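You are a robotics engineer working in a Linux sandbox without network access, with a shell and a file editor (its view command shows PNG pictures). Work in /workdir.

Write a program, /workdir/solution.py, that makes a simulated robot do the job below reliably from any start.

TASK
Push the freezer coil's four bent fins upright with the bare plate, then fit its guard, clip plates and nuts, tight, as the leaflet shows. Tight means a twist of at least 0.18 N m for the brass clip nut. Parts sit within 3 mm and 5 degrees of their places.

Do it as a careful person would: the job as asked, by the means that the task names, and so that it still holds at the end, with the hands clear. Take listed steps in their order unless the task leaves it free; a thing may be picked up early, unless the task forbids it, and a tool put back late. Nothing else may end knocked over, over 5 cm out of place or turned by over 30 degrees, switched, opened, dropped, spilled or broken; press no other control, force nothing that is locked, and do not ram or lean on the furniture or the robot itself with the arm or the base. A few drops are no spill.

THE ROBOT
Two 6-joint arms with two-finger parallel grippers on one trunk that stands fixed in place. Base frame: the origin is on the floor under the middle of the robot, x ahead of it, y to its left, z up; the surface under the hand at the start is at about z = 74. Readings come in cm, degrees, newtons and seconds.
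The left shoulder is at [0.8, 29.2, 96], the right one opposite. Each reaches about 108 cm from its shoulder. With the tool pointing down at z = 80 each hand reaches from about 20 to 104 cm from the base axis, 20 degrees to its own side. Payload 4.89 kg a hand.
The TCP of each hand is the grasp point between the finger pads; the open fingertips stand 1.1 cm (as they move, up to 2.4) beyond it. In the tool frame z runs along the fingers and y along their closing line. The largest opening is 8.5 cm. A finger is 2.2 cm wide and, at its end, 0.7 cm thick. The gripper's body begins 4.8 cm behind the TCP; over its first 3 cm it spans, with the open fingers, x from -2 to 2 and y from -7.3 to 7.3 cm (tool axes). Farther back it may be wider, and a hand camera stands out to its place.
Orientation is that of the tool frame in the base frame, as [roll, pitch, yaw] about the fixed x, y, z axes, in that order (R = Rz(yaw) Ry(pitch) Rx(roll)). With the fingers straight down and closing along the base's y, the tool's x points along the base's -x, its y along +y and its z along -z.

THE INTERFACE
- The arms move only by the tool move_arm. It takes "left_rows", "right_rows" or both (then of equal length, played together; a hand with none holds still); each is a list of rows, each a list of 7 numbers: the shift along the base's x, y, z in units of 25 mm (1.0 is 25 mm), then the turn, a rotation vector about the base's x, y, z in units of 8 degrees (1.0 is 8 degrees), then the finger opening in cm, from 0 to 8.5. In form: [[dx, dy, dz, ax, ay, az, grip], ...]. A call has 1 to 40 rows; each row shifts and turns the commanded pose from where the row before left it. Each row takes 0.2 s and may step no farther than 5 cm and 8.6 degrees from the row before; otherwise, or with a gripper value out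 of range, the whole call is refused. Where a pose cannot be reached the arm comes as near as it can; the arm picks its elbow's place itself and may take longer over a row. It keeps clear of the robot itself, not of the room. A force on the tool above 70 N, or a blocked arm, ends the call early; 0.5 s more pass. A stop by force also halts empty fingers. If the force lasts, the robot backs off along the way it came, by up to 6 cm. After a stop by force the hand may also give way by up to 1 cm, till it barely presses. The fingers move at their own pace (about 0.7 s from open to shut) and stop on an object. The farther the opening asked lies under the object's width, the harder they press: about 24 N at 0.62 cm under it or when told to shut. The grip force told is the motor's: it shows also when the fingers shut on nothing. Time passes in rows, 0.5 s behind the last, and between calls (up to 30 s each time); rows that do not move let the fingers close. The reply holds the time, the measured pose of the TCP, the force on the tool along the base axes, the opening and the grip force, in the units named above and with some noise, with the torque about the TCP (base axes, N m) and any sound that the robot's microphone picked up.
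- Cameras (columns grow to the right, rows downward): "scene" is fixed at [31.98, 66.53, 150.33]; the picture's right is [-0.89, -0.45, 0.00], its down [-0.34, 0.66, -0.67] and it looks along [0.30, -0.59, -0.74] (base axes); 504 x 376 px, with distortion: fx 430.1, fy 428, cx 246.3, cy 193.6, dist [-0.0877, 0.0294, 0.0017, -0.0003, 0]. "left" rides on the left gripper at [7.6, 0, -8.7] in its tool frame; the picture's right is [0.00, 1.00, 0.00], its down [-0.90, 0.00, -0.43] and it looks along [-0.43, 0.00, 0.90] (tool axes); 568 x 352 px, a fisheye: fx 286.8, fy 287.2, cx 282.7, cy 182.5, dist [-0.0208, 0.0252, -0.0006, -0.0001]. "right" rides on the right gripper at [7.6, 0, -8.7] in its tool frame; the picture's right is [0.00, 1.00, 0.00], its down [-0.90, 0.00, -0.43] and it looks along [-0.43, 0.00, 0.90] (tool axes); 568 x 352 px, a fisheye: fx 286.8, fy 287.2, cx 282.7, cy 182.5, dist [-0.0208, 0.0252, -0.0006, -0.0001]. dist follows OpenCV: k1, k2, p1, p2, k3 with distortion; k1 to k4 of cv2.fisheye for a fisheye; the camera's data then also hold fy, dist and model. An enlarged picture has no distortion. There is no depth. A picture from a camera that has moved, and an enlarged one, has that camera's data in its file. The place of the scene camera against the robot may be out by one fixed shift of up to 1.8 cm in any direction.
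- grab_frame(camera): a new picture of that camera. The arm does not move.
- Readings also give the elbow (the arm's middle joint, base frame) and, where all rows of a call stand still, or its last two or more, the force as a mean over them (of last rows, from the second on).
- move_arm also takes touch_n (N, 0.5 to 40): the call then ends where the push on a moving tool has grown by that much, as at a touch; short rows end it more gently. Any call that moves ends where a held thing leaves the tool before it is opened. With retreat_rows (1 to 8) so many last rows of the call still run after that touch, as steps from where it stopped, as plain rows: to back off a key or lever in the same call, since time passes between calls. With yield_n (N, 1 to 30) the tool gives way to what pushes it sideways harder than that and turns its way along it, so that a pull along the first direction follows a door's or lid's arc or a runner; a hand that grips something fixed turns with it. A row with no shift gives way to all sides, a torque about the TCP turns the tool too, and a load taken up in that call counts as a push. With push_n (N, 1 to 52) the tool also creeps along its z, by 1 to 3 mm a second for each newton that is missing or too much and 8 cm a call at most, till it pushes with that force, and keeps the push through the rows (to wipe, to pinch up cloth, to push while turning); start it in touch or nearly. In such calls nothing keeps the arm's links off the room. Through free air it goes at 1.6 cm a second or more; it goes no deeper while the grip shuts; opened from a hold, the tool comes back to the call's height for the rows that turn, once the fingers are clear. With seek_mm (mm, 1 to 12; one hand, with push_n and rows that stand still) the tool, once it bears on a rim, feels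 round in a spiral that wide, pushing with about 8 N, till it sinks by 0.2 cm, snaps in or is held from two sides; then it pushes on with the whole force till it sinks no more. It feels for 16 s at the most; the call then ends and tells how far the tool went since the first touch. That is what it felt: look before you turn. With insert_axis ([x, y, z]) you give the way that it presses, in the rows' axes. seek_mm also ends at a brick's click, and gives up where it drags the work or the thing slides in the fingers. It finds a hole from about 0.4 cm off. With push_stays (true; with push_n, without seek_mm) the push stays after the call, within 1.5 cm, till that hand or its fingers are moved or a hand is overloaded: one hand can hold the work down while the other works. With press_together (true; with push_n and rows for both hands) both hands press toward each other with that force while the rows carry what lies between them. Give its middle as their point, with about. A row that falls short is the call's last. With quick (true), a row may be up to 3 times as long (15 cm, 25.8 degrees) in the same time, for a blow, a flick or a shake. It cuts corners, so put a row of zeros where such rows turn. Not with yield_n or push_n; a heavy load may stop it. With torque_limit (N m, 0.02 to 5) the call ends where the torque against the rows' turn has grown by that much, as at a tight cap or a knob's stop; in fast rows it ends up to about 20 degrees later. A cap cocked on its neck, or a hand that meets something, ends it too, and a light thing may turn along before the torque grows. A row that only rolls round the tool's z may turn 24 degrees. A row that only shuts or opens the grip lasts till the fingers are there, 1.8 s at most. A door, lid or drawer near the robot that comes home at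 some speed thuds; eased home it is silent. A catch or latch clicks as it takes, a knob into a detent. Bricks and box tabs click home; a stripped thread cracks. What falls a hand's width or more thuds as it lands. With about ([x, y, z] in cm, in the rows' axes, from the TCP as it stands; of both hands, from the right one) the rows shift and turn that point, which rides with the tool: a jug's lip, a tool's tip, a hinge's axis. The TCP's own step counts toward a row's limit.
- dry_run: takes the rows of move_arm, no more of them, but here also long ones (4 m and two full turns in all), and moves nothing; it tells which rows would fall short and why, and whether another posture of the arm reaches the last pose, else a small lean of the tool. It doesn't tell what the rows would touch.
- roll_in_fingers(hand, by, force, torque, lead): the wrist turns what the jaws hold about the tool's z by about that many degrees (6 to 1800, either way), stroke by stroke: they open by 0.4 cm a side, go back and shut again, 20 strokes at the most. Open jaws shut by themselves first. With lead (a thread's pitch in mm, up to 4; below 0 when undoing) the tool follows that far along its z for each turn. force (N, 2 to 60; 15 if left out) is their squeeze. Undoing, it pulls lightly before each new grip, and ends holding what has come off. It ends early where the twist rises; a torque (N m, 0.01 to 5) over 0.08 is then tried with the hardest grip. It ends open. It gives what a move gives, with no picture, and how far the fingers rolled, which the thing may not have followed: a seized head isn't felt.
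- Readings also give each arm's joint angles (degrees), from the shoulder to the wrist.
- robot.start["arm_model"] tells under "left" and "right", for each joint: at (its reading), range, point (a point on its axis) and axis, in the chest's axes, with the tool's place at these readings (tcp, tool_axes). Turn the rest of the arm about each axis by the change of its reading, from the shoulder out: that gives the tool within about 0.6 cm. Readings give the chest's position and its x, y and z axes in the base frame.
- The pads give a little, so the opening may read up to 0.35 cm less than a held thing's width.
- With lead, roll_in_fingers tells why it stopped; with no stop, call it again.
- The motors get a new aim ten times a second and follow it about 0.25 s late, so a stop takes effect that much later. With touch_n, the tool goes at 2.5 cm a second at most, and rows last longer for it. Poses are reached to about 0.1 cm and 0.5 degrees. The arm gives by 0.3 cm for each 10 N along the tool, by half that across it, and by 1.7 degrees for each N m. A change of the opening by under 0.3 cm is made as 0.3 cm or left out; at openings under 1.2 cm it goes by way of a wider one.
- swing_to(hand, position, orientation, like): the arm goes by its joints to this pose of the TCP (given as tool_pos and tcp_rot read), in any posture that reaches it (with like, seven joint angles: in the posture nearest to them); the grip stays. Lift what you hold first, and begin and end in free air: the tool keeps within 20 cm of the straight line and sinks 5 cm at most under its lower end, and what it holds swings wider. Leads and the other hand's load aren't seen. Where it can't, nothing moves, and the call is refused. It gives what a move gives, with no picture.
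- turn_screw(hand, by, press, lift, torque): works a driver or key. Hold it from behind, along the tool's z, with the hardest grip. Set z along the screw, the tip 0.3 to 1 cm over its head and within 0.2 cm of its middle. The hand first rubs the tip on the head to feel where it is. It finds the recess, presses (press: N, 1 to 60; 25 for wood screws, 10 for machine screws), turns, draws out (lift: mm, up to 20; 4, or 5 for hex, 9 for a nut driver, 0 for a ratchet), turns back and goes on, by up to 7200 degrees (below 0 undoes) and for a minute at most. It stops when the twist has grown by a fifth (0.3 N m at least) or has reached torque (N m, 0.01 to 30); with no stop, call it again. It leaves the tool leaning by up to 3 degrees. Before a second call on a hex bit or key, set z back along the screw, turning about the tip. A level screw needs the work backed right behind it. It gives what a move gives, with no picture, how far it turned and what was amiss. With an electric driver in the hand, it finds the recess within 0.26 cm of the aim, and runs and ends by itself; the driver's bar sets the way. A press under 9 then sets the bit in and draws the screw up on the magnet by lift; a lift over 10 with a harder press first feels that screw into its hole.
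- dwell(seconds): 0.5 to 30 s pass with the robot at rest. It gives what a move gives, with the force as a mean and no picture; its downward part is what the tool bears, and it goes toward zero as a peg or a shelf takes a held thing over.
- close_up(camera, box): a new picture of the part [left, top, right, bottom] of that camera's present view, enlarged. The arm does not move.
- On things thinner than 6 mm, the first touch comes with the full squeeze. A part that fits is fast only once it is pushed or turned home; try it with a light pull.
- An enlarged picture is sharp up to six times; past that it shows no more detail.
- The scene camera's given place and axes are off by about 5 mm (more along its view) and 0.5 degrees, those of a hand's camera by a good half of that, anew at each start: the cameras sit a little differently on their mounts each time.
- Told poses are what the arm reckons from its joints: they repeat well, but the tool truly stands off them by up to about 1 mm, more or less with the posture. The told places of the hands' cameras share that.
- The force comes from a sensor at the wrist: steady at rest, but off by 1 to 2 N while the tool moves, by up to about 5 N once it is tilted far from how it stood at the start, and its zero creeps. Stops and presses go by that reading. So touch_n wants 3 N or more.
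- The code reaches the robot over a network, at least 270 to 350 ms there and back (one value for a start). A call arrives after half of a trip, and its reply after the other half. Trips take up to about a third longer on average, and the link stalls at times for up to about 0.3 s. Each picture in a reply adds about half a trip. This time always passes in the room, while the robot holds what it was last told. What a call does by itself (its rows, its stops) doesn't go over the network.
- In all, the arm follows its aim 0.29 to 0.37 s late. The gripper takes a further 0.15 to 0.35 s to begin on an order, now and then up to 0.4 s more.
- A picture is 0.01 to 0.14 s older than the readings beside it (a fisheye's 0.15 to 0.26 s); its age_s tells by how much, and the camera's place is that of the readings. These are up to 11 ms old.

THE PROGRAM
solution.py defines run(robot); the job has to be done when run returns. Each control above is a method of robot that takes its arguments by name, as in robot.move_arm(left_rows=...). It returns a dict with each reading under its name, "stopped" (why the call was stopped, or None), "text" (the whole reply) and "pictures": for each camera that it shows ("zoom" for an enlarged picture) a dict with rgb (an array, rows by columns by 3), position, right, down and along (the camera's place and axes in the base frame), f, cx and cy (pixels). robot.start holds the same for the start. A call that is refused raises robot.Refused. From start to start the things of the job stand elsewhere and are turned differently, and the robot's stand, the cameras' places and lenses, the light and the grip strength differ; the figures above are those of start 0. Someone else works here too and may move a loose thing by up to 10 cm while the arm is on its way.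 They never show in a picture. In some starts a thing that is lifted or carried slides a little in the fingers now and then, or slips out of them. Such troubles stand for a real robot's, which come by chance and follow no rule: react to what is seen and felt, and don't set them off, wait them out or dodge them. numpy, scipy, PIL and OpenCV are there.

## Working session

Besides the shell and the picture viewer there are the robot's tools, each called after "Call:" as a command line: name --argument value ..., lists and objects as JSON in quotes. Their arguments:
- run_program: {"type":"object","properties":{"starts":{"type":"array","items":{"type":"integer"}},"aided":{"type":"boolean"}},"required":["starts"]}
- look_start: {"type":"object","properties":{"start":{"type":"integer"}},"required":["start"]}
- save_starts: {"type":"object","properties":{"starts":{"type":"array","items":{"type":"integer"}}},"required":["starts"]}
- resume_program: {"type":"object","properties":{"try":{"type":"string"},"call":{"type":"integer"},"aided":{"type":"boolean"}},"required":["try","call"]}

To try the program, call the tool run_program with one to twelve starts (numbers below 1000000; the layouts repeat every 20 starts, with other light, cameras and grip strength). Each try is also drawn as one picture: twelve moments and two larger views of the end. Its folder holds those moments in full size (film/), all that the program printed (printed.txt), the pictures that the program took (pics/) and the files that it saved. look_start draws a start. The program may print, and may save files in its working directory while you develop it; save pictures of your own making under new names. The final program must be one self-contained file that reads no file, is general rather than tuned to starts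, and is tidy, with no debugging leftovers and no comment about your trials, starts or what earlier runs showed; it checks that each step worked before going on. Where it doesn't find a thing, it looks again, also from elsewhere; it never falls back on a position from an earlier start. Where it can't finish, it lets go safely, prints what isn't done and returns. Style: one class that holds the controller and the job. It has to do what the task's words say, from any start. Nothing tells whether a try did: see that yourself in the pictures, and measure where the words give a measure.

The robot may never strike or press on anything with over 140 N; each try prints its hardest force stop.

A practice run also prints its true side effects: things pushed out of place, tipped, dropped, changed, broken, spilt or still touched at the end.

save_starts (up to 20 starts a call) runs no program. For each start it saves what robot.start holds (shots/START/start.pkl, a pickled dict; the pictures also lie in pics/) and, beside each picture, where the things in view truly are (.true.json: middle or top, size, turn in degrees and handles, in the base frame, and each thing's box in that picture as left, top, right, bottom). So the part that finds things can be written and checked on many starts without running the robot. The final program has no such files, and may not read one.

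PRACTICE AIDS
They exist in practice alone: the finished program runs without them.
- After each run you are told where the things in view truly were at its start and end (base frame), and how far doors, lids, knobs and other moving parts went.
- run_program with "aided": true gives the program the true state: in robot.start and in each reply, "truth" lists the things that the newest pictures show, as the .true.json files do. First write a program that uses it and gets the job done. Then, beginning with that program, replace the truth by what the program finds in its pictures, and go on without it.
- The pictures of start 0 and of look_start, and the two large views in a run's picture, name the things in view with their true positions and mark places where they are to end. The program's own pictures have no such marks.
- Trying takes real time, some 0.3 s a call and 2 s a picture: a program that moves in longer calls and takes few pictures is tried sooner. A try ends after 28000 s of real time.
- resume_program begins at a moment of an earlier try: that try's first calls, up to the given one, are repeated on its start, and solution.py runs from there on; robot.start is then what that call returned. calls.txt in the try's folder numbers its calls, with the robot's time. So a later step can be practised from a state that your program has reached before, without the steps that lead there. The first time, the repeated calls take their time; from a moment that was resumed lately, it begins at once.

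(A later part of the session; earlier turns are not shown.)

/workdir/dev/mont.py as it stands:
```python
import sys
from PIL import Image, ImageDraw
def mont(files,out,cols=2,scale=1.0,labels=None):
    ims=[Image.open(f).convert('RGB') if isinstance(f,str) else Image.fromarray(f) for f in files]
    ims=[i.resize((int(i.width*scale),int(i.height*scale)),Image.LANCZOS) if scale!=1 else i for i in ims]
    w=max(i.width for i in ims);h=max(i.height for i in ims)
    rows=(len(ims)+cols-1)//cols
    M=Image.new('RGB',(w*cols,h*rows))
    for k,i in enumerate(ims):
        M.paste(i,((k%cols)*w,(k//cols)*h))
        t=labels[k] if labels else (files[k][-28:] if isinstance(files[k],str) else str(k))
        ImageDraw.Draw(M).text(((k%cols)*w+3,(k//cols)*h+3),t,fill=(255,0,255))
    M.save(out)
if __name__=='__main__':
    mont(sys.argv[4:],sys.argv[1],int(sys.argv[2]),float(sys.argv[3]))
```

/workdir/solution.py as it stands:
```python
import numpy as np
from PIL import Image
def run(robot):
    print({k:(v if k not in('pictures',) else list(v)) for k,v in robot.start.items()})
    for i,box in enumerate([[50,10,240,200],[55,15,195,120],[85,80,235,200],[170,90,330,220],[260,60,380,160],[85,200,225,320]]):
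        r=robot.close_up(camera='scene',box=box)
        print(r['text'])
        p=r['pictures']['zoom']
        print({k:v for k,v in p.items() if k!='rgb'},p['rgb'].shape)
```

View /tmp/a.png

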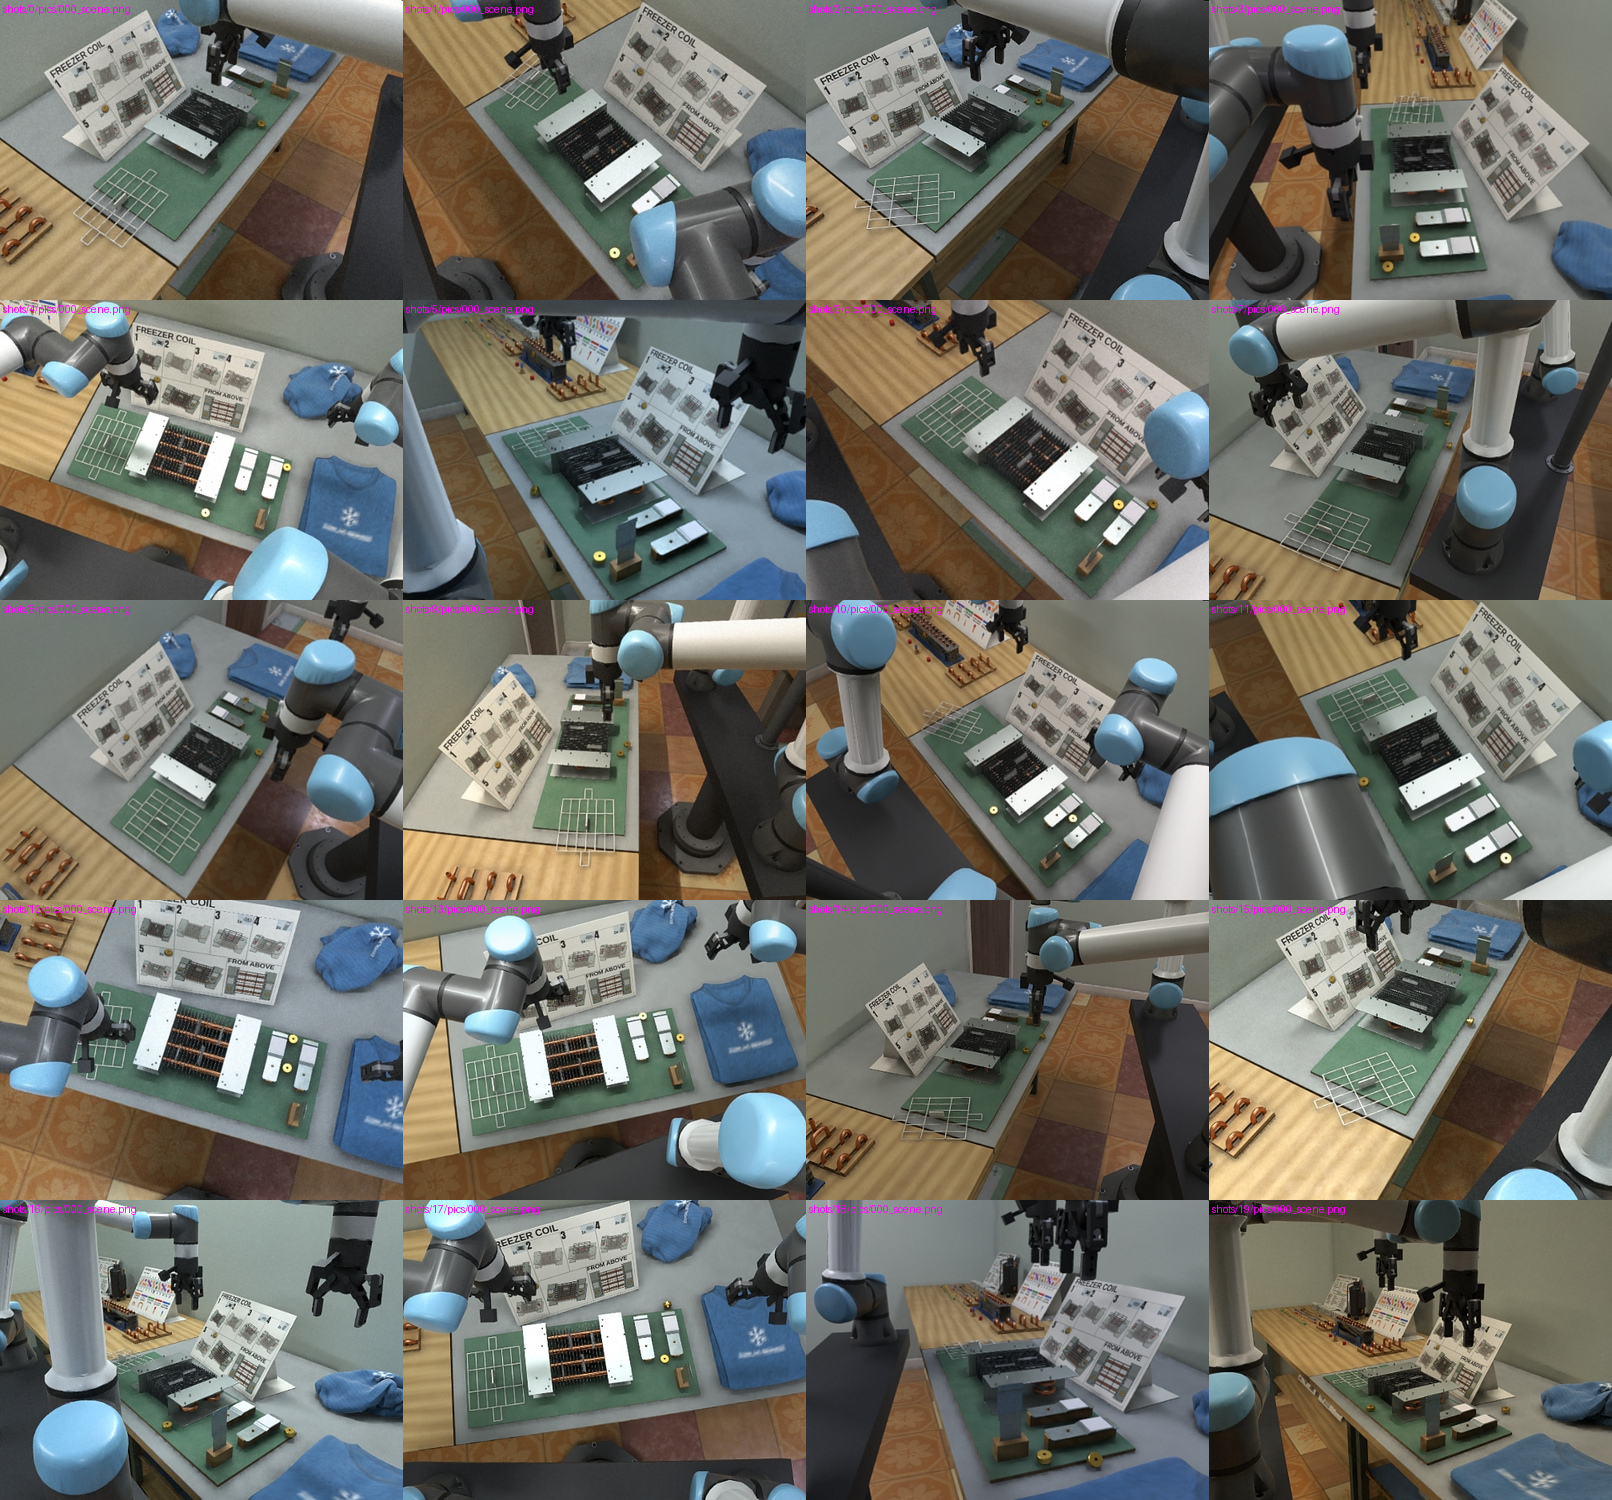

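```bash
cd /workdir; cat > dev/truth.py <<'E'
import pickle,json,numpy as np
def things(i):
    T={}
    for c in ['scene','left','right']:
        for t in json.load(open(f'/workdir/shots/{i}/pics/000_{c}.true.json'))['things']:
            T[(t['name'],tuple(t['centre']))]=t
    return [t for k,t in sorted(T.items())]
def start(i): return pickle.load(open(f'/workdir/shots/{i}/start.pkl','rb'))
E
python3 - <<'E'
import sys; sys.path.insert(0,'dev')
from truth import *
for i in range(20):
    s=start(i);T=things(i)
    c=[t for t in T if t['name']=='freezer coil'][0]
    f=[t for t in T if 'fin' in t['name']]
    a=np.radians(c['yaw']+90);R=np.array([[np.cos(a),-np.sin(a)],[np.sin(a),np.cos(a)]])
    L=lambda p: np.round(R.T@(np.array(p[:2])-c['centre'][:2]),1).tolist()
    print(i,'coil',c['centre'],c['yaw']+90,'L',s['left_tool_pos'],'R',s['right_tool_pos'], s['left_tcp_rot'],s['right_tcp_rot'])
    print('   ',' '.join(f"{t['name'][:8]}{L(t['centre'])},{t['centre'][2]},{t['yaw']-c['yaw']-90:.0f}" for t in T if any(w in t['name'] for w in ['nut','guard','leaflet'])))
    print('   ',' '.join(f"{t['name'][:3]}{L(t['pivot'])}{'+' if L(t['centre'])[1]>L(t['pivot'])[1] else '-'}{t['now']}" for t in f),' '.join(f"{t['name'][:3]}{L(t['centre'])}{t['yaw']-c['yaw']-90:.0f}" for t in T if 'plate' in t['name']))
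E
```

```text
0 coil [65.6, -2.7, 78.9] -9.0 L [55.52, 7.57, 106.7] R [64.09, -38.21, 103.36] [180.0, 0.0, 180.0] [180.0, 0.0, -180.0]
    brass cl[-14.3, -11.9],75.7,-163 brass cl[13.4, -28.2],74.8,-46 freezer [26.1, 7.2],87.3,-87 wire gua[0.9, 36.0],76.2,-88
    fir[-4.5, 5.0]-22.0 fou[3.5, -5.0]-22.0 sec[4.2, 1.0]+22.0 thi[-3.3, -2.0]+22.0 pad[2.9, -30.5]0 pad[2.9, -21.6]0 sta[-11.6, -30.2]90
1 coil [68.7, 1.9, 78.9] 10.0 L [62.64, 11.27, 102.29] R [66.11, -43.06, 108.33] [180.0, 0.0, 180.0] [180.0, 0.0, 180.0]
    brass cl[-15.6, -26.1],75.7,-5 brass cl[8.7, -35.1],75.7,127 freezer [28.2, -2.7],87.3,-87 wire gua[2.3, 34.4],76.2,-165
    fir[-4.5, 5.1]-22.0 fou[3.6, -5.0]-22.0 sec[4.3, 1.1]+22.0 thi[-3.3, -2.0]+22.0 pad[3.0, -21.5]0 pad[3.0, -30.5]0 sta[-11.5, -30.2]90
2 coil [68.8, 0.0, 78.9] -4.0 L [54.82, 11.74, 109.6] R [49.37, -35.65, 111.89] [-180.0, 0.0, 180.0] [180.0, 0.1, -179.9]
    brass cl[-16.5, -16.7],75.7,130 brass cl[-7.6, -25.9],75.7,164 wire gua[-3.0, 34.0],76.2,-135
    fir[-4.5, 5.0]-22.0 fou[3.5, -5.0]-22.0 sec[4.2, 1.0]+22.0 thi[-3.3, -1.9]+22.0 pad[2.8, -30.5]0 pad[2.8, -21.5]0 sta[-11.7, -30.1]90
3 coil [71.9, -0.2, 78.9] 4.0 L [55.46, 8.39, 103.84] R [55.52, -32.64, 101.97] [180.0, 0.0, 180.0] [180.0, 0.0, 180.0]
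    brass cl[-12.7, -33.7],75.7,44 brass cl[-5.4, -26.4],75.7,-7 wire gua[0.7, 33.6],76.2,78
    fir[-4.4, 5.0]-22.0 fou[3.6, -5.1]-22.0 sec[4.3, 0.9]+22.0 thi[-3.2, -2.0]+22.0 pad[2.9, -21.6]0 pad[2.8, -30.6]0 sta[-11.6, -30.2]90
4 coil [50.3, -2.8, 78.9] -1.0 L [54.86, 11.43, 102.56] R [63.92, -46.23, 101.55] [180.0, 0.0, -180.0] [179.8, 0.0, 179.9]
    brass cl[-14.9, -13.4],75.7,-39 brass cl[8.5, -34.4],75.7,-170 freezer [25.4, 4.9],87.3,-88 wire gua[-2.7, 26.6],76.2,0
    fir[-4.5, 5.0]-22.0 fou[3.6, -4.9]-22.0 sec[4.2, 1.0]+22.0 thi[-3.3, -2.1]+22.0 pad[3.1, -30.4]0 pad[3.1, -21.4]0 sta[-11.4, -30.2]90
5 coil [57.0, 0.7, 78.9] -7.0 L [57.65, 20.76, 105.17] R [54.91, -39.81, 109.41] [180.0, 0.0, -180.0] [180.0, 0.1, 180.0]
    brass cl[-14.8, -25.3],75.7,-110 brass cl[-17.8, 3.2],75.2,79 freezer [27.4, 2.5],87.3,-88 wire gua[-2.5, 26.6],76.2,0
    fir[-4.4, 5.0]-22.0 fou[3.5, -5.0]-22.0 sec[4.2, 1.0]+22.0 thi[-3.3, -1.9]+22.0 pad[2.9, -30.5]0 pad[2.9, -21.5]0 sta[-11.6, -30.1]90
6 coil [59.1, 2.3, 78.9] 12.0 L [53.13, 17.78, 103.92] R [61.29, -34.0, 111.38] [180.0, 0.0, -180.0] [-180.0, 0.0, 180.0]
    brass cl[5.9, -26.5],75.7,1 brass cl[12.9, -32.9],75.0,-142 freezer [25.4, -4.3],87.3,-96 wire gua[-2.4, 26.7],76.2,0
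    fir[-4.5, 5.0]-22.0 fou[3.5, -4.9]-22.0 sec[4.2, 1.0]+22.0 thi[-3.3, -2.0]+22.0 pad[2.9, -21.5]0 pad[2.8, -30.5]0 sta[-11.7, -30.1]90
7 coil [45.0, 20.7, 78.9] 9.0 L [57.97, 44.8, 104.33] R [59.47, -9.21, 101.14] [180.0, 0.0, 180.0] [179.9, 0.0, 179.9]
    brass cl[-19.4, -13.5],75.3,93 brass cl[-15.3, -25.7],75.7,75 freezer [27.9, -4.2],87.3,-87 wire gua[3.6, 33.6],76.2,-2
    fir[-4.4, 4.9]-22.0 fou[3.6, -5.0]-22.0 sec[4.3, 0.9]+22.0 thi[-3.3, -2.0]+22.0 pad[3.0, -21.5]0 pad[2.9, -30.5]0 sta[-11.6, -30.2]90
8 coil [76.9, 1.7, 78.9] -13.0 L [54.31, 14.03, 108.12] R [47.8, -29.28, 111.95] [180.0, -0.1, -179.9] [180.0, 0.0, 180.0]
    brass cl[-15.6, -14.4],75.7,63 brass cl[1.0, -35.0],75.7,-140 wire gua[-2.3, 26.6],76.2,0
    fir[-4.4, 4.9]-22.0 fou[3.5, -5.0]-22.0 sec[4.3, 0.9]+22.0 thi[-3.2, -2.0]+22.0 pad[2.8, -30.5]0 pad[2.9, -21.6]0 sta[-11.6, -30.2]90
9 coil [62.4, -2.9, 78.9] -6.0 L [54.63, 12.55, 106.97] R [51.05, -23.19, 109.69] [180.0, 0.0, 180.0] [180.0, 0.0, -180.0]
    brass cl[-16.7, -2.7],75.7,107 brass cl[-14.2, 2.8],75.7,13 freezer [27.3, 8.2],87.3,-100 wire gua[-4.9, 33.2],76.2,94
    fir[-4.3, 5.0]-22.0 fou[3.5, -5.1]-22.0 sec[4.3, 1.0]+22.0 thi[-3.2, -2.0]+22.0 pad[2.9, -30.6]0 pad[3.0, -21.5]0 sta[-11.5, -30.2]90
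10 coil [47.9, 10.4, 78.9] -3.0 L [69.76, 37.26, 105.92] R [53.73, -15.88, 106.76] [180.0, 0.0, 179.9] [180.0, 0.0, -180.0]
    brass cl[-14.6, -6.9],75.7,-71 brass cl[3.8, -25.4],75.7,-91 freezer [26.1, 3.3],87.3,-85 wire gua[-3.7, 35.8],76.2,118
    fou[3.6, -5.0]-22.0 sec[4.2, 1.0]+22.0 thi[-3.3, -2.1]+22.0 pad[3.1, -30.5]0 pad[3.0, -21.6]0 sta[-11.4, -30.2]90
11 coil [49.8, -0.2, 78.9] -9.0 L [53.93, 15.22, 104.2] R [58.86, -40.95, 103.31] [-180.0, 0.0, -180.0] [180.0, 0.0, -179.9]
    brass cl[-16.8, 0.6],75.7,-27 brass cl[3.8, -35.1],75.7,126 freezer [27.6, 3.5],87.3,-92 wire gua[-2.7, 26.5],76.2,0
    fir[-4.5, 5.0]-22.0 fou[3.5, -5.0]-22.0 sec[4.2, 1.0]+22.0 thi[-3.2, -2.0]+22.0 pad[3.1, -30.5]0 pad[3.1, -21.5]0 sta[-11.4, -30.3]90
12 coil [68.6, 0.8, 78.9] -14.0 L [61.97, 20.69, 104.03] R [55.22, -38.12, 106.54] [180.0, 0.1, 180.0] [179.9, 0.0, 179.9]
    brass cl[1.2, -25.8],75.7,-99 brass cl[10.1, -25.5],75.7,-115 wire gua[-4.1, 29.3],76.2,190
    fir[-4.4, 5.0]-22.0 fou[3.6, -5.0]-22.0 sec[4.3, 1.1]+22.0 thi[-3.2, -2.0]+22.0 pad[3.2, -30.4]0 pad[3.1, -21.5]0 sta[-11.3, -30.2]90
13 coil [48.1, -9.0, 78.9] -8.0 L [55.76, -5.49, 108.04] R [55.6, -55.09, 106.15] [-179.9, 0.0, 179.9] [-180.0, 0.0, 180.0]
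    brass cl[0.6, -35.5],75.7,0 brass cl[10.4, -25.2],75.7,95 freezer [26.4, -3.3],87.3,-84 wire gua[-2.6, 26.6],76.2,0
    fir[-4.5, 5.0]-22.0 fou[3.5, -5.0]-22.0 sec[4.2, 1.0]+22.0 thi[-3.3, -2.0]+22.0 pad[3.0, -30.5]0 pad[3.0, -21.5]0 sta[-11.5, -30.2]90
14 coil [76.3, -4.0, 78.9] -11.0 L [54.69, 12.31, 102.83] R [59.36, -39.86, 104.92] [180.0, 0.1, -180.0] [-179.9, 0.0, -179.9]
    brass cl[-17.9, -21.5],75.2,106 brass cl[-15.3, -8.0],75.7,35 wire gua[-1.3, 36.1],76.2,-160
    fir[-4.5, 4.9]-22.0 fou[3.5, -5.0]-22.0 sec[4.2, 0.9]+22.0 thi[-3.3, -2.1]+22.0 pad[3.0, -30.6]0 pad[3.0, -21.5]0 sta[-11.4, -30.2]90
15 coil [64.2, -2.5, 78.9] 14.0 L [53.23, 17.59, 111.71] R [53.15, -33.89, 111.17] [-179.9, 0.0, 180.0] [180.0, -0.1, 180.0]
    brass cl[-18.6, -2.4],75.3,-94 brass cl[2.2, -26.0],75.7,-173 wire gua[-4.2, 33.1],76.2,54
    fir[-4.4, 5.0]-22.0 fou[3.5, -5.0]-22.0 sec[4.3, 1.0]+22.0 thi[-3.3, -2.0]+22.0 pad[2.9, -21.5]0 pad[2.9, -30.5]0 sta[-11.6, -30.2]90
16 coil [47.6, -3.9, 78.9] 2.0 L [55.83, 4.68, 101.83] R [57.44, -46.26, 109.67] [179.9, -0.1, 179.9] [-180.0, 0.1, -180.0]
    brass cl[-14.3, -12.9],75.7,-128 brass cl[9.2, -35.4],75.7,3 freezer [28.2, 1.8],87.3,-100 wire gua[-3.3, 35.6],76.2,-77
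    fir[-4.4, 5.0]-22.0 fou[3.6, -5.0]-22.0 sec[4.3, 0.9]+22.0 thi[-3.2, -2.0]+22.0 pad[3.1, -21.5]0 pad[3.0, -30.5]0 sta[-11.5, -30.2]90
17 coil [48.1, 5.8, 78.9] 8.0 L [52.68, 19.17, 110.55] R [53.01, -36.42, 107.07] [-180.0, 0.0, 180.0] [-180.0, 0.1, -180.0]
    brass cl[-4.7, -26.7],75.7,86 brass cl[13.4, -31.6],75.3,93 freezer [26.9, -1.1],87.3,-80 wire gua[-2.5, 26.6],76.2,0
    fir[-4.4, 5.1]-22.0 fou[3.5, -4.9]-22.0 sec[4.2, 1.0]+22.0 thi[-3.3, -2.0]+22.0 pad[2.9, -21.5]0 pad[2.9, -30.5]0 sta[-11.6, -30.2]90
18 coil [48.2, 10.0, 78.9] 8.0 L [54.7, 12.05, 107.47] R [50.95, -23.45, 108.47] [180.0, -0.1, 180.0] [180.0, 0.0, -180.0]
    brass cl[-6.3, -34.4],75.7,7 brass cl[2.3, -37.0],75.2,164 freezer [25.9, -0.3],87.3,-83 wire gua[-4.2, 32.9],76.2,-177
    fir[-4.5, 5.0]-22.0 fou[3.5, -4.9]-22.0 sec[4.2, 1.0]+22.0 thi[-3.2, -2.0]+22.0 pad[3.1, -21.4]0 pad[3.2, -30.4]0 sta[-11.3, -30.2]90
19 coil [58.8, 0.7, 78.9] 10.0 L [55.0, 10.86, 111.96] R [55.29, -37.17, 105.52] [180.0, 0.0, 180.0] [-180.0, 0.0, -180.0]
    brass cl[-15.4, -2.6],75.7,168 brass cl[21.1, -24.5],74.8,-176 freezer [26.3, 4.7],87.3,-97 wire gua[-2.5, 26.6],76.2,0
    fir[-4.5, 5.1]-22.0 fou[3.5, -5.0]-22.0 sec[4.2, 1.0]+22.0 thi[-3.3, -2.0]+22.0 pad[3.0, -21.5]0 pad[3.0, -30.5]0 sta[-11.5, -30.2]90
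```

```bash
cd /workdir; cat > dev/base.py <<'E'
import numpy as np, cv2, pickle
from scipy.spatial.transform import Rotation as Rot
DOWN=np.diag([-1.,1,-1])
def rz(d): return Rot.from_euler('z',d,degrees=True).as_matrix()
def ry(d): return Rot.from_euler('y',d,degrees=True).as_matrix()
def rx(d): return Rot.from_euler('x',d,degrees=True).as_matrix()
class B:
    def __init__(s,robot):
        s.r=robot; s.last=robot.start
        s.p={h:np.array(robot.start[h+'_tool_pos'],float) for h in('left','right')}
        s.R={h:Rot.from_euler('xyz',robot.start[h+'_tcp_rot'],degrees=True).as_matrix() for h in('left','right')}
        s.g={h:min(8.5,robot.start[h+'_opening']) for h in('left','right')}
        s.n=0
    def meas(s,h): return np.array(s.last[h+'_tool_pos'],float),Rot.from_euler('xyz',s.last[h+'_tcp_rot'],degrees=True).as_matrix()
    def go(s,h,p=None,R=None,g=None,step=3.,astep=7.,**kw):
        p0,R0=s.meas(h)
        p=p0 if p is None else np.array(p,float); R=R0 if R is None else R
        if g is not None: s.g[h]=g
        d=p-p0; w=Rot.from_matrix(R@R0.T).as_rotvec(degrees=True)
        n=max(1,int(np.ceil(max(np.linalg.norm(d)/step,np.linalg.norm(w)/astep))))
        rows=[list(d/n/2.5)+list(w/n/8)+[s.g[h]]]*n
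        while rows:
            s.last=s.r.move_arm(**{h+'_rows':rows[:40]},**kw); rows=rows[40:]
            if s.last['stopped']: print('STOP',s.last['stopped']); break
        q,Q=s.meas(h)
        print('go',h,np.round(p,2),'err',np.round(q-p,2),np.round(Rot.from_matrix(Q@R.T).as_rotvec(degrees=True),2),'F',s.last[h+'_contact_force'],'op',s.last[h+'_opening'],list(s.last.get('pictures',{})))
        return s.last
    def campose(s,h,target,dist,yaw,elev):
        # camera looks at target from the direction given by yaw/elev (90 = straight down)
        R=rz(yaw)@ry(-(90-elev-25.47))@DOWN
        al=R@np.array([-0.43,0,0.9028]); c=np.array(target)-al*dist
        return c-R@np.array([7.6,0,-8.7]),R
    def zoom(s,h,k,u=284,v=176):
        r=s.r.close_up(camera=h,box=[u-284/k,v-176/k,u+284/k,v+176/k]); return r['pictures']['zoom']
E
cat > /tmp/s.py <<'E'
def run(robot):
    b=B(robot)
    p,R=b.campose('left',[91,2,88],34,-6,30); print(p)
    b.go('left',p,R)
    print(b.last['text'])
    r=robot.grab_frame(camera='left'); print(r['text'], r.keys())
    b.zoom('left',1.5)
    for v in (110,176,242):
        for u in (150,240,330,420):
            b.zoom('left',4.5,u,v)
E
cat dev/base.py /tmp/s.py > solution.py
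```

```text
(no output)
```

Call:
run_program --starts '[0]'

```text
start 0: the program ran to its end; ended at 9 s after 15 calls; force stops 0; side effects: none; picture: runs/003_start0/film.png
truly, at the start (base frame, cm): wire guard middle [72.1, 32.7, 76.2], turned -97.0 degrees; padded clip plate middle [65.1, -24.5, 78.0], turned -9.0 degrees; padded clip plate middle [63.7, -33.3, 78.0], turned -9.0 degrees; brass clip nut middle [74.4, -32.6, 74.8], turned -55.0 degrees; brass clip nut middle [49.6, -12.2, 75.7], turned -172.0 degrees; standing bare plate middle [49.4, -30.7, 82.1], turned 81.0 degrees; first bent freezer fin middle [61.9, 2.6, 80.7], turned to 22.0 degrees (shut 0.0, open 33.0); third bent freezer fin middle [62.1, -3.9, 80.7], turned to 22.0 degrees (shut 0.0, open 33.0); second bent freezer fin middle [70.0, -2.1, 80.7], turned to 22.0 degrees (shut 0.0, open 33.0); freezer coil middle [65.6, -2.7, 78.9], turned -99.0 degrees; fourth bent freezer fin middle [68.2, -8.6, 80.7], turned to 22.0 degrees (shut 0.0, open 33.0); folded work shirt middle [56.8, -59.5, 76.9], turned -98.0 degrees; green kit board middle [63.1, -2.4, 76.2], turned -99.0 degrees; folded work shirt middle [58.6, -59.2, 74.9], turned -100.0 degrees; freezer coil leaflet middle [92.5, 0.3, 87.3], turned -96.0 degrees
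truly, at the end (base frame, cm): wire guard middle [72.1, 32.7, 76.2], turned -97.0 degrees; padded clip plate middle [65.1, -24.5, 78.0], turned -9.0 degrees; padded clip plate middle [63.7, -33.3, 78.0], turned -9.0 degrees; brass clip nut middle [74.4, -32.6, 74.8], turned -55.0 degrees; brass clip nut middle [49.6, -12.2, 75.7], turned -172.0 degrees; second bent freezer fin middle [70.0, -2.1, 80.7], turned to 22.0 degrees (shut 0.0, open 33.0); first bent freezer fin middle [61.9, 2.6, 80.7], turned to 22.0 degrees (shut 0.0, open 33.0); fourth bent freezer fin middle [68.2, -8.6, 80.7], turned to 22.0 degrees (shut 0.0, open 33.0); third bent freezer fin middle [62.1, -3.9, 80.7], turned to 22.0 degrees (shut 0.0, open 33.0); freezer coil middle [65.6, -2.7, 78.9], turned -99.0 degrees; standing bare plate middle [49.4, -30.7, 82.1], turned 81.0 degrees; freezer coil leaflet middle [92.5, 0.3, 87.3], turned -96.0 degrees; green kit board middle [63.1, -2.4, 76.2], turned -99.0 degrees; folded work shirt middle [56.8, -59.5, 76.9], turned -98.0 degrees; folded work shirt middle [58.6, -59.2, 74.9], turned -100.0 degrees
truly, parts that move: first bent freezer fin turns from 0 (shut) to 33 (open) degrees: 22 at the start, 22 to 22 on the way, 22 at the end; third bent freezer fin turns from 0 (shut) to 33 (open) degrees: 22 at the start, 22 to 22 on the way, 22 at the end; second bent freezer fin turns from 0 (shut) to 33 (open) degrees: 22 at the start, 22 to 22 on the way, 22 at the end; fourth bent freezer fin turns from 0 (shut) to 33 (open) degrees: 22 at the start, 22 to 22 on the way, 22 at the end
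[ 72.84898977   3.90774805 102.1410943 ]
go left [ 72.85   3.91 102.14] err [0.08 0.07 0.05] [0.12 0.32 0.06] F [-1.1, 1.0, -0.2] op 8.52 []
time_s: 2.2
left_tool_pos: [72.93, 3.98, 102.19]
left_tcp_rot: [179.9, 34.2, 174.0]
left_contact_force: [-1.1, 1.0, -0.2]
left_ft_torque: [-0.12, -0.16, -0.1]
left_opening: 8.52
left_gripper_force: 0.1
left_joint angles: [22.5, 27.5, 0.0, 88.2, 148.8, 99.3, 13.7]
left_elbow: [23.81, 33.8, 133.7]
right_tool_pos: [64.09, -38.21, 103.36]
right_tcp_rot: [180.0, 0.0, -180.0]
right_contact_force: [-0.3, -0.4, -0.1]
right_ft_torque: [0.05, -0.05, 0.02]
right_opening: 8.52
right_gripper_force: 0.1
right_joint angles: [-9.6, 11.9, 0.0, 92.9, 104.8, 90.0, -9.6]
right_elbow: [14.72, -42.78, 137.59]
left joints allow a turn about the tool's z of: [180.0, -160.0]
chest position: [-0.03, -0.02, 96.0]
chest axes: [[1.0, 0.0, 0.0], [0.0, 1.0, 0.0], [0.0, 0.0, 1.0]]
taken dict_keys(['stopped', 'text', 'taken', 'pictures'])
```

```bash
cd /workdir; ls runs/003_start0/pics; cat runs/003_start0/calls.txt; python3 dev/mont.py /tmp/a.png 2 1 runs/003_start0/pics/00[12]*.png;  python3 dev/mont.py /tmp/b.png 4 0.9 runs/003_start0/pics/00[3-9]*.png runs/003_start0/pics/01*.png
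```

```text
000_left.json
000_left.png
000_right.json
000_right.png
000_scene.json
000_scene.png
002_left.json
002_left.png
003_zoom.json
003_zoom.png
004_zoom.json
004_zoom.png
005_zoom.json
005_zoom.png
006_zoom.json
006_zoom.png
007_zoom.json
007_zoom.png
008_zoom.json
008_zoom.png
010_zoom.json
010_zoom.png
011_zoom.json
011_zoom.png
012_zoom.json
012_zoom.png
013_zoom.json
013_zoom.png
014_zoom.json
014_zoom.png
015_zoom.json
015_zoom.png
016_zoom.json
016_zoom.png
1 2.2 s move_arm
2 2.5 s grab_frame
3 3.0 s close_up
4 3.5 s close_up
5 4.0 s close_up
6 4.4 s close_up
7 4.8 s close_up
8 5.3 s close_up
9 5.8 s close_up
10 6.2 s close_up
11 6.7 s close_up
12 7.2 s close_up
13 7.7 s close_up
14 8.2 s close_up
15 8.7 s close_up
```

View /tmp/a.png

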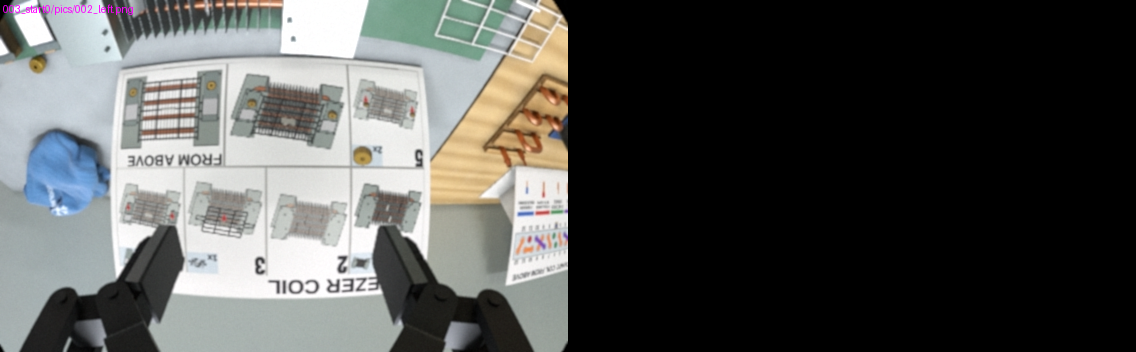

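View /tmp/b.png

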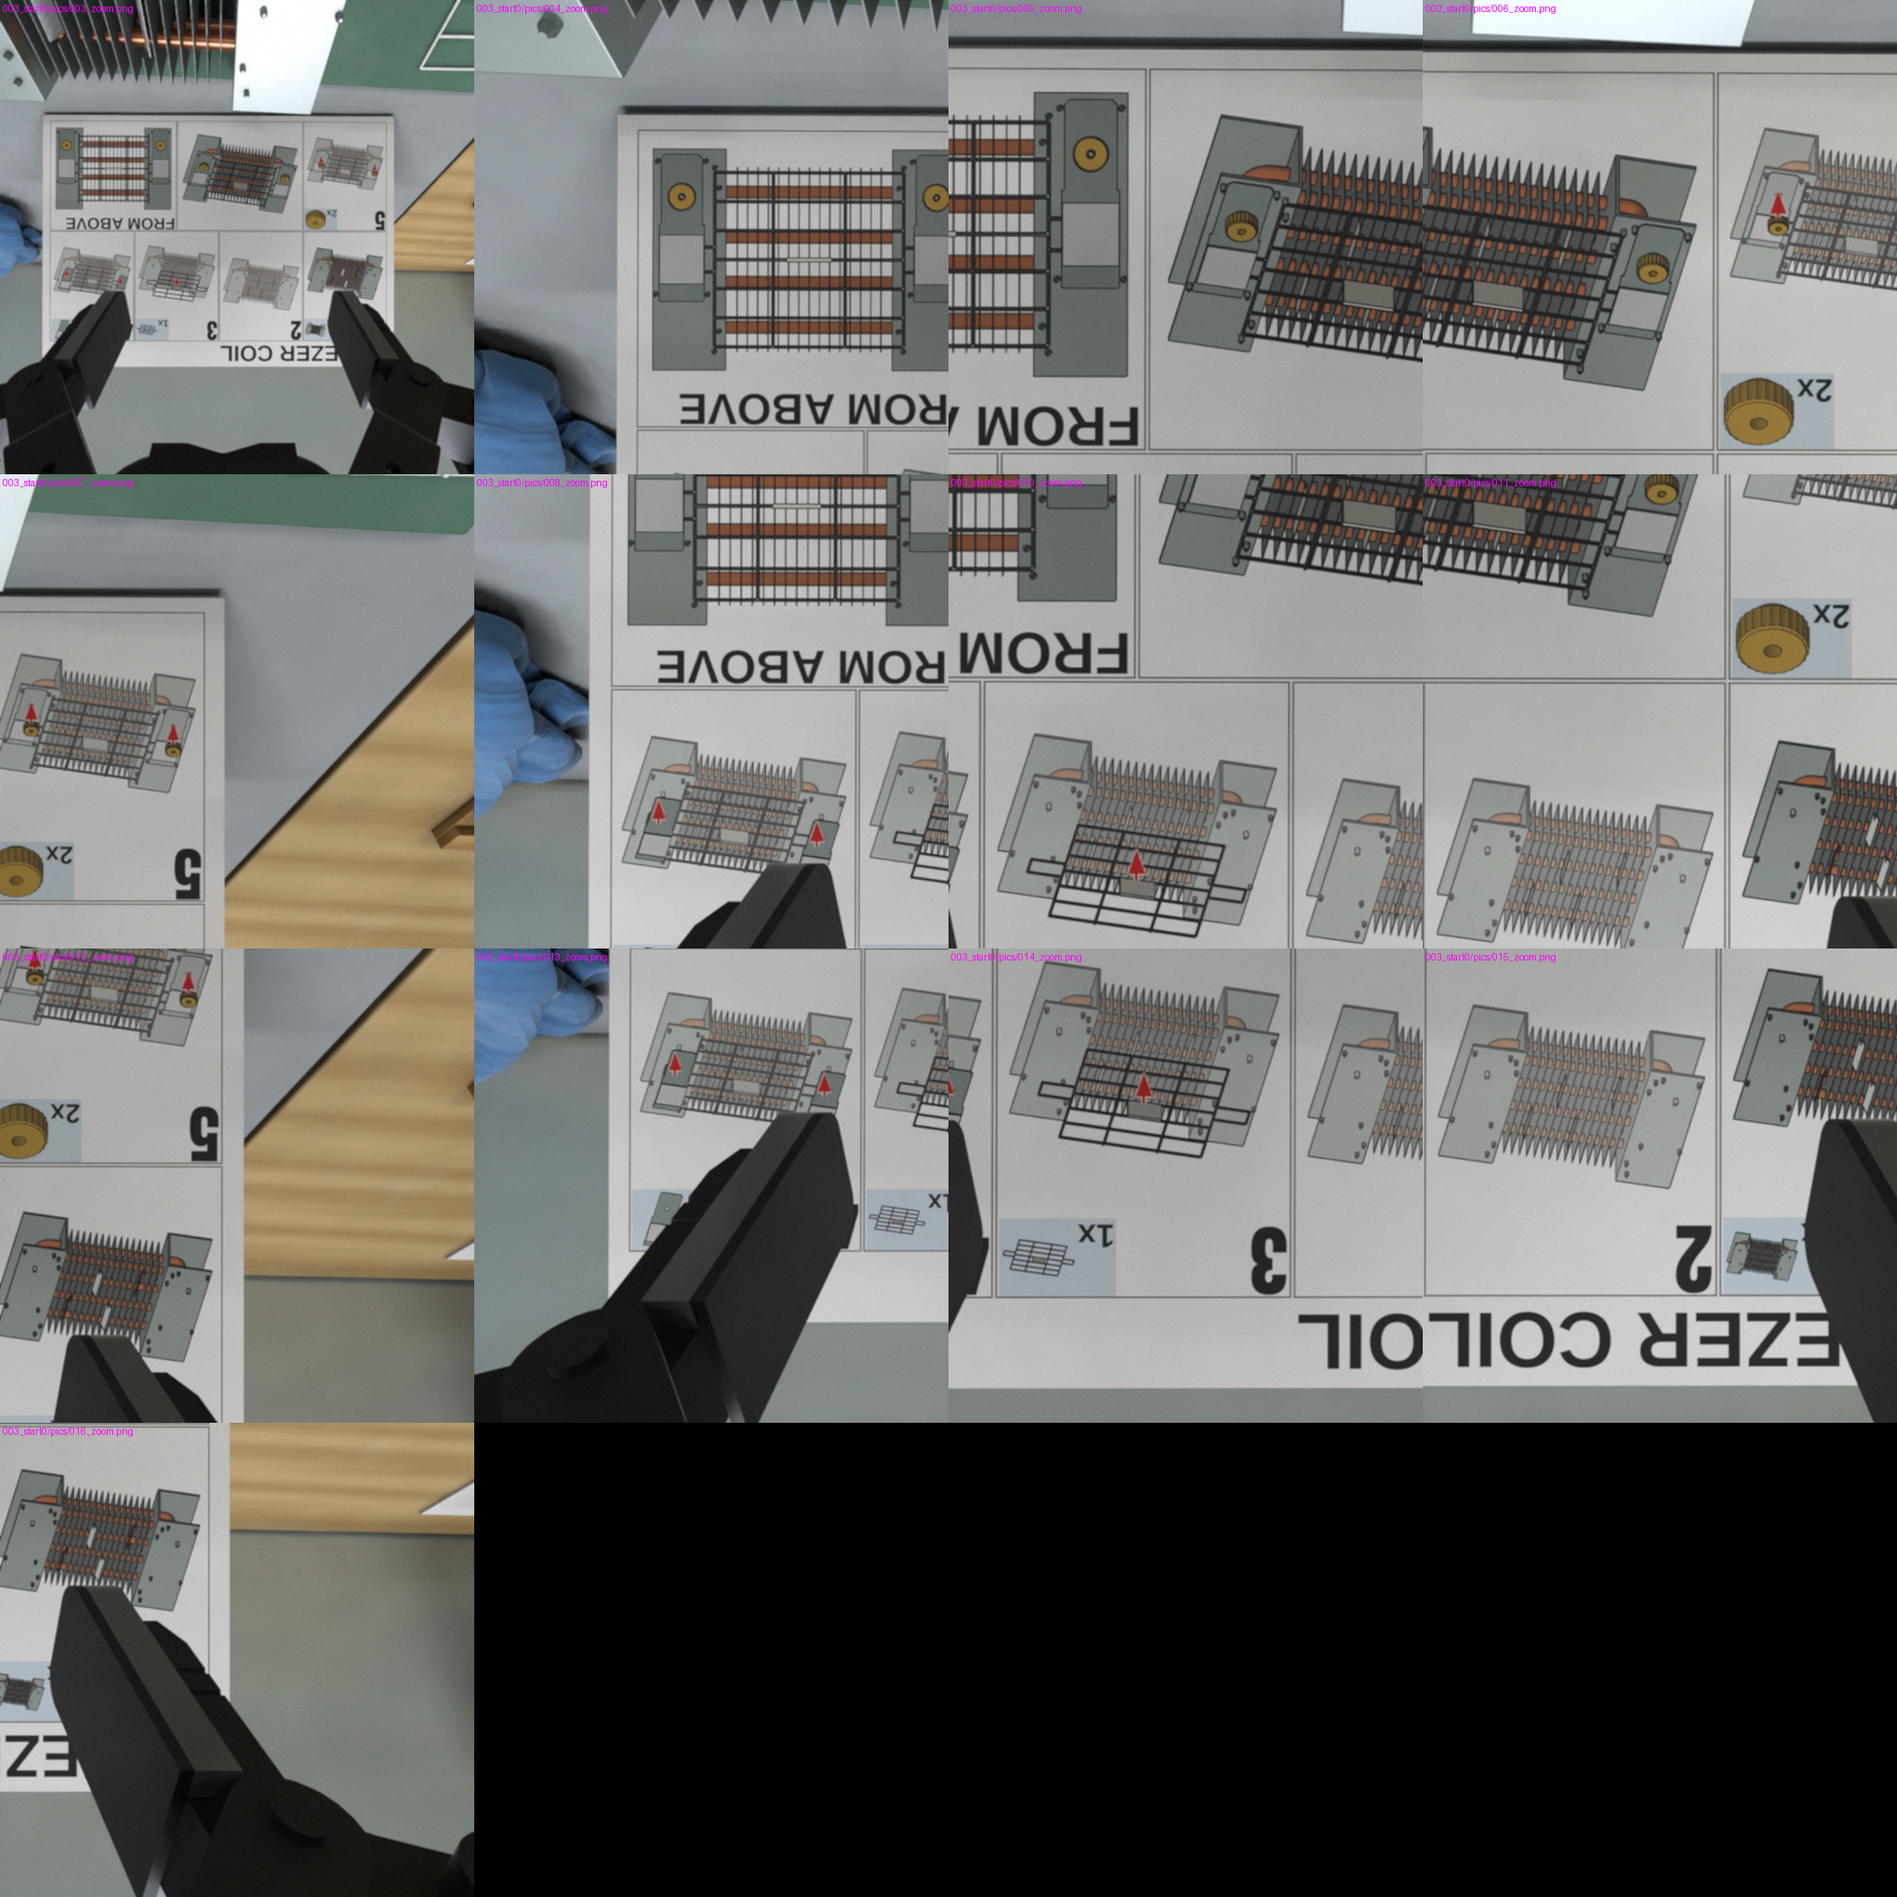

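```bash
cd /workdir; cat runs/003_start0/pics/004_zoom.json; cat > /tmp/s.py <<'E'
def run(robot):
    b=B(robot)
    C=np.array([65.6,-2.7,0]);Y=-9
    W=lambda x,y,z: C+rz(Y)@np.array([x,y,z])
    def view(h,t,d,yaw,el,ks):
        p,R=b.campose(h,t,d,yaw,el); b.go(h,p,R)
        for k in ks: b.zoom(h,k)
    view('left',[92,-8,81.],24,-6,35,[2.5])
    b.go('left',[55,8,108],DOWN)
    view('left',W(0,0,82),30,Y,90,[1.3,2.5])
    view('left',W(0,11,82),24,Y,90,[1.8])
    view('left',W(-6,11,82),20,Y,65,[3])
    view('left',W(6,11,82),20,Y,65,[3])
    view('left',W(0,11,82),22,Y,35,[3])
    view('left',W(0,0,82),24,Y,40,[3])
    view('left',W(-4,3,82),18,Y,65,[4])
    b.go('left',[60,30,105],DOWN)
    view('left',[72.1,32.7,76],30,-7,90,[1.3,4])
    view('left',[72.1,32.7,76],25,-7,45,[1.5,4])
    b.go('left',[55,35,108],DOWN)
    view('right',W(0,-11,82),24,Y,90,[1.8])
    view('right',W(3,-26,78),24,Y,90,[1.8])
    view('right',W(3,-30.5,78),24,Y+80,35,[1.8,4])
    b.go('right',W(-11,-30,104),DOWN)
    view('right',W(-11.5,-30.2,83),24,Y+80,35,[2])
    b.go('right',W(-11,-30,104),DOWN)
    view('right',W(-11.5,-30.2,83),24,Y,30,[2])
    view('right',[49.6,-12.2,75.7],22,Y,50,[6])
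E
cat dev/base.py /tmp/s.py > solution.py
```

```text
{"position": [61.8, 5.23, 104.89], "right": [0.1044, 0.9945, 0.0008], "down": [0.5002, -0.0532, 0.8642], "along": [0.8596, -0.0898, -0.5031], "f": 909.0, "cx": 794.3, "cy": 564.1, "age_s": 0.198}
```

Call:
run_program --starts '[0]'

```text
start 0: the program ran to its end; ended at 63 s after 41 calls; force stops 0; side effects: none; picture: runs/004_start0/film.png
truly, at the start (base frame, cm): wire guard middle [72.1, 32.7, 76.2], turned -97.0 degrees; padded clip plate middle [65.1, -24.5, 78.0], turned -9.0 degrees; padded clip plate middle [63.7, -33.3, 78.0], turned -9.0 degrees; brass clip nut middle [74.4, -32.6, 74.8], turned -55.0 degrees; brass clip nut middle [49.6, -12.2, 75.7], turned -172.0 degrees; standing bare plate middle [49.4, -30.7, 82.1], turned 81.0 degrees; first bent freezer fin middle [61.9, 2.6, 80.7], turned to 22.0 degrees (shut 0.0, open 33.0); third bent freezer fin middle [62.1, -3.9, 80.7], turned to 22.0 degrees (shut 0.0, open 33.0); second bent freezer fin middle [70.0, -2.1, 80.7], turned to 22.0 degrees (shut 0.0, open 33.0); freezer coil middle [65.6, -2.7, 78.9], turned -99.0 degrees; fourth bent freezer fin middle [68.2, -8.6, 80.7], turned to 22.0 degrees (shut 0.0, open 33.0); folded work shirt middle [56.8, -59.5, 76.9], turned -98.0 degrees; green kit board middle [63.1, -2.4, 76.2], turned -99.0 degrees; folded work shirt middle [58.6, -59.2, 74.9], turned -100.0 degrees; freezer coil leaflet middle [92.5, 0.3, 87.3], turned -96.0 degrees
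truly, at the end (base frame, cm): wire guard middle [72.1, 32.7, 76.2], turned -97.0 degrees; padded clip plate middle [65.1, -24.5, 78.0], turned -9.0 degrees; padded clip plate middle [63.7, -33.3, 78.0], turned -9.0 degrees; brass clip nut middle [74.4, -32.6, 74.8], turned -55.0 degrees; brass clip nut middle [49.6, -12.2, 75.7], turned -172.0 degrees; third bent freezer fin middle [62.1, -3.9, 80.7], turned to 22.0 degrees (shut 0.0, open 33.0); standing bare plate middle [49.4, -30.7, 82.1], turned 81.0 degrees; green kit board middle [63.1, -2.4, 76.2], turned -99.0 degrees; first bent freezer fin middle [61.9, 2.6, 80.7], turned to 22.0 degrees (shut 0.0, open 33.0); freezer coil middle [65.6, -2.7, 78.9], turned -99.0 degrees; fourth bent freezer fin middle [68.2, -8.6, 80.7], turned to 22.0 degrees (shut 0.0, open 33.0); second bent freezer fin middle [70.0, -2.1, 80.7], turned to 22.0 degrees (shut 0.0, open 33.0)
truly, parts that move: first bent freezer fin turns from 0 (shut) to 33 (open) degrees: 22 at the start, 22 to 22 on the way, 22 at the end; third bent freezer fin turns from 0 (shut) to 33 (open) degrees: 22 at the start, 22 to 22 on the way, 22 at the end; second bent freezer fin turns from 0 (shut) to 33 (open) degrees: 22 at the start, 22 to 22 on the way, 22 at the end; fourth bent freezer fin turns from 0 (shut) to 33 (open) degrees: 22 at the start, 22 to 22 on the way, 22 at the end
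go left [83.29 -7.08 90.94] err [0.02 0.04 0.01] [-0.16  0.15  0.1 ] F [-0.3, -0.3, -0.3] op 8.52 []
go left [ 55.   8. 108.] err [-0.11  0.02  0.06] [-0.  -0.2 -0.1] F [0.0, 0.1, -0.8] op 8.52 []
go left [ 68.68  -3.19 100.88] err [-0.41  0.39  0.06] [-0.06 -0.97  0.16] F [0.1, -1.3, 0.3] op 8.52 []
go left [70.4   7.68 94.88] err [-0.04  0.08  0.03] [ 0.08 -0.08  0.16] F [0.3, -0.1, -0.2] op 8.52 []
go left [60.48  9.25 91.36] err [-0.03 -0.03  0.01] [-0.29  0.08 -0.2 ] F [-0.9, 0.0, -0.8] op 8.52 []
go left [72.34  7.37 91.36] err [ 0.06 -0.   -0.05] [0.12 0.11 0.2 ] F [-0.9, 0.2, -0.1] op 8.52 []
go left [60.29  9.28 90.79] err [-0.05  0.05  0.1 ] [ 0.04 -0.28 -0.15] F [-0.2, 0.0, -0.8] op 8.52 []
go left [57.84 -1.47 92.67] err [ 0.02 -0.1  -0.02] [ 0.18  0.   -0.02] F [-0.2, 0.5, -0.9] op 8.52 []
go left [62.04  0.9  89.55] err [-0.    0.07  0.06] [ 0.02  0.13 -0.1 ] F [-0.2, 0.1, -0.1] op 8.52 []
go left [ 60.  30. 105.] err [-0.05  0.   -0.05] [-0.1  0.2  0. ] F [0.0, 0.2, -0.4] op 8.52 []
go left [75.2  32.32 94.88] err [ 0.06 -0.05 -0.07] [-0.11 -0.16  0.34] F [-0.6, -0.4, -0.2] op 8.52 []
go left [64.55 33.63 88.02] err [0.01 0.01 0.09] [ 0.37 -0.12  0.03] F [-0.2, -0.8, 0.1] op 8.52 []
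go left [ 55.  35. 108.] err [-0.09 -0.01 -0.03] [-0.2 -0.1 -0.1] F [-0.2, -0.2, -0.5] op 8.52 []
go right [ 66.96 -14.05  94.88] err [ 0.06 -0.01  0.06] [-0.19 -0.04  0.19] F [1.5, -0.8, -0.4] op 8.52 []
go right [ 67.58 -29.34  90.88] err [-0.09 -0.09 -0.01] [ 0.09  0.02 -0.34] F [1.8, -0.9, -0.1] op 8.52 []
go right [ 60.94 -41.57  87.94] err [ 0.01  0.   -0.06] [ 0.17 -0.33  0.25] F [1.1, -0.5, 0.9] op 8.52 []
go right [ 50.04 -30.61 104.  ] err [0.02 0.06 0.06] [-0.1  0.2 -0.1] F [0.4, -0.2, -0.3] op 8.52 []
go right [ 46.67 -39.01  92.94] err [ 0.01  0.05 -0.03] [ 0.22  0.11 -0.1 ] F [1.1, -0.8, 0.6] op 8.52 []
go right [ 50.04 -30.61 104.  ] err [ 0.02 -0.08  0.08] [-0.1  0.1  0. ] F [-0.3, -0.2, -0.2] op 8.52 []
go right [ 40.04 -29.23  92.14] err [-0.01  0.01 -0.  ] [0.35 0.08 0.33] F [-2.1, 1.0, 1.4] op 8.52 []
go right [ 45.06 -11.48  86.04] err [ 0.07 -0.01 -0.06] [-0.39 -0.01 -0.1 ] F [-1.6, 0.1, 0.0] op 8.52 []
```

```bash
cd /workdir; ls runs/004_start0/pics/*zoom.png | wc -l; f=(runs/004_start0/pics/*zoom.png); python3 dev/mont.py /tmp/a.png 3 1 ${f[@]:0:9};  python3 dev/mont.py /tmp/b.png 3 1 ${f[@]:9:12}
```

```text
20
```

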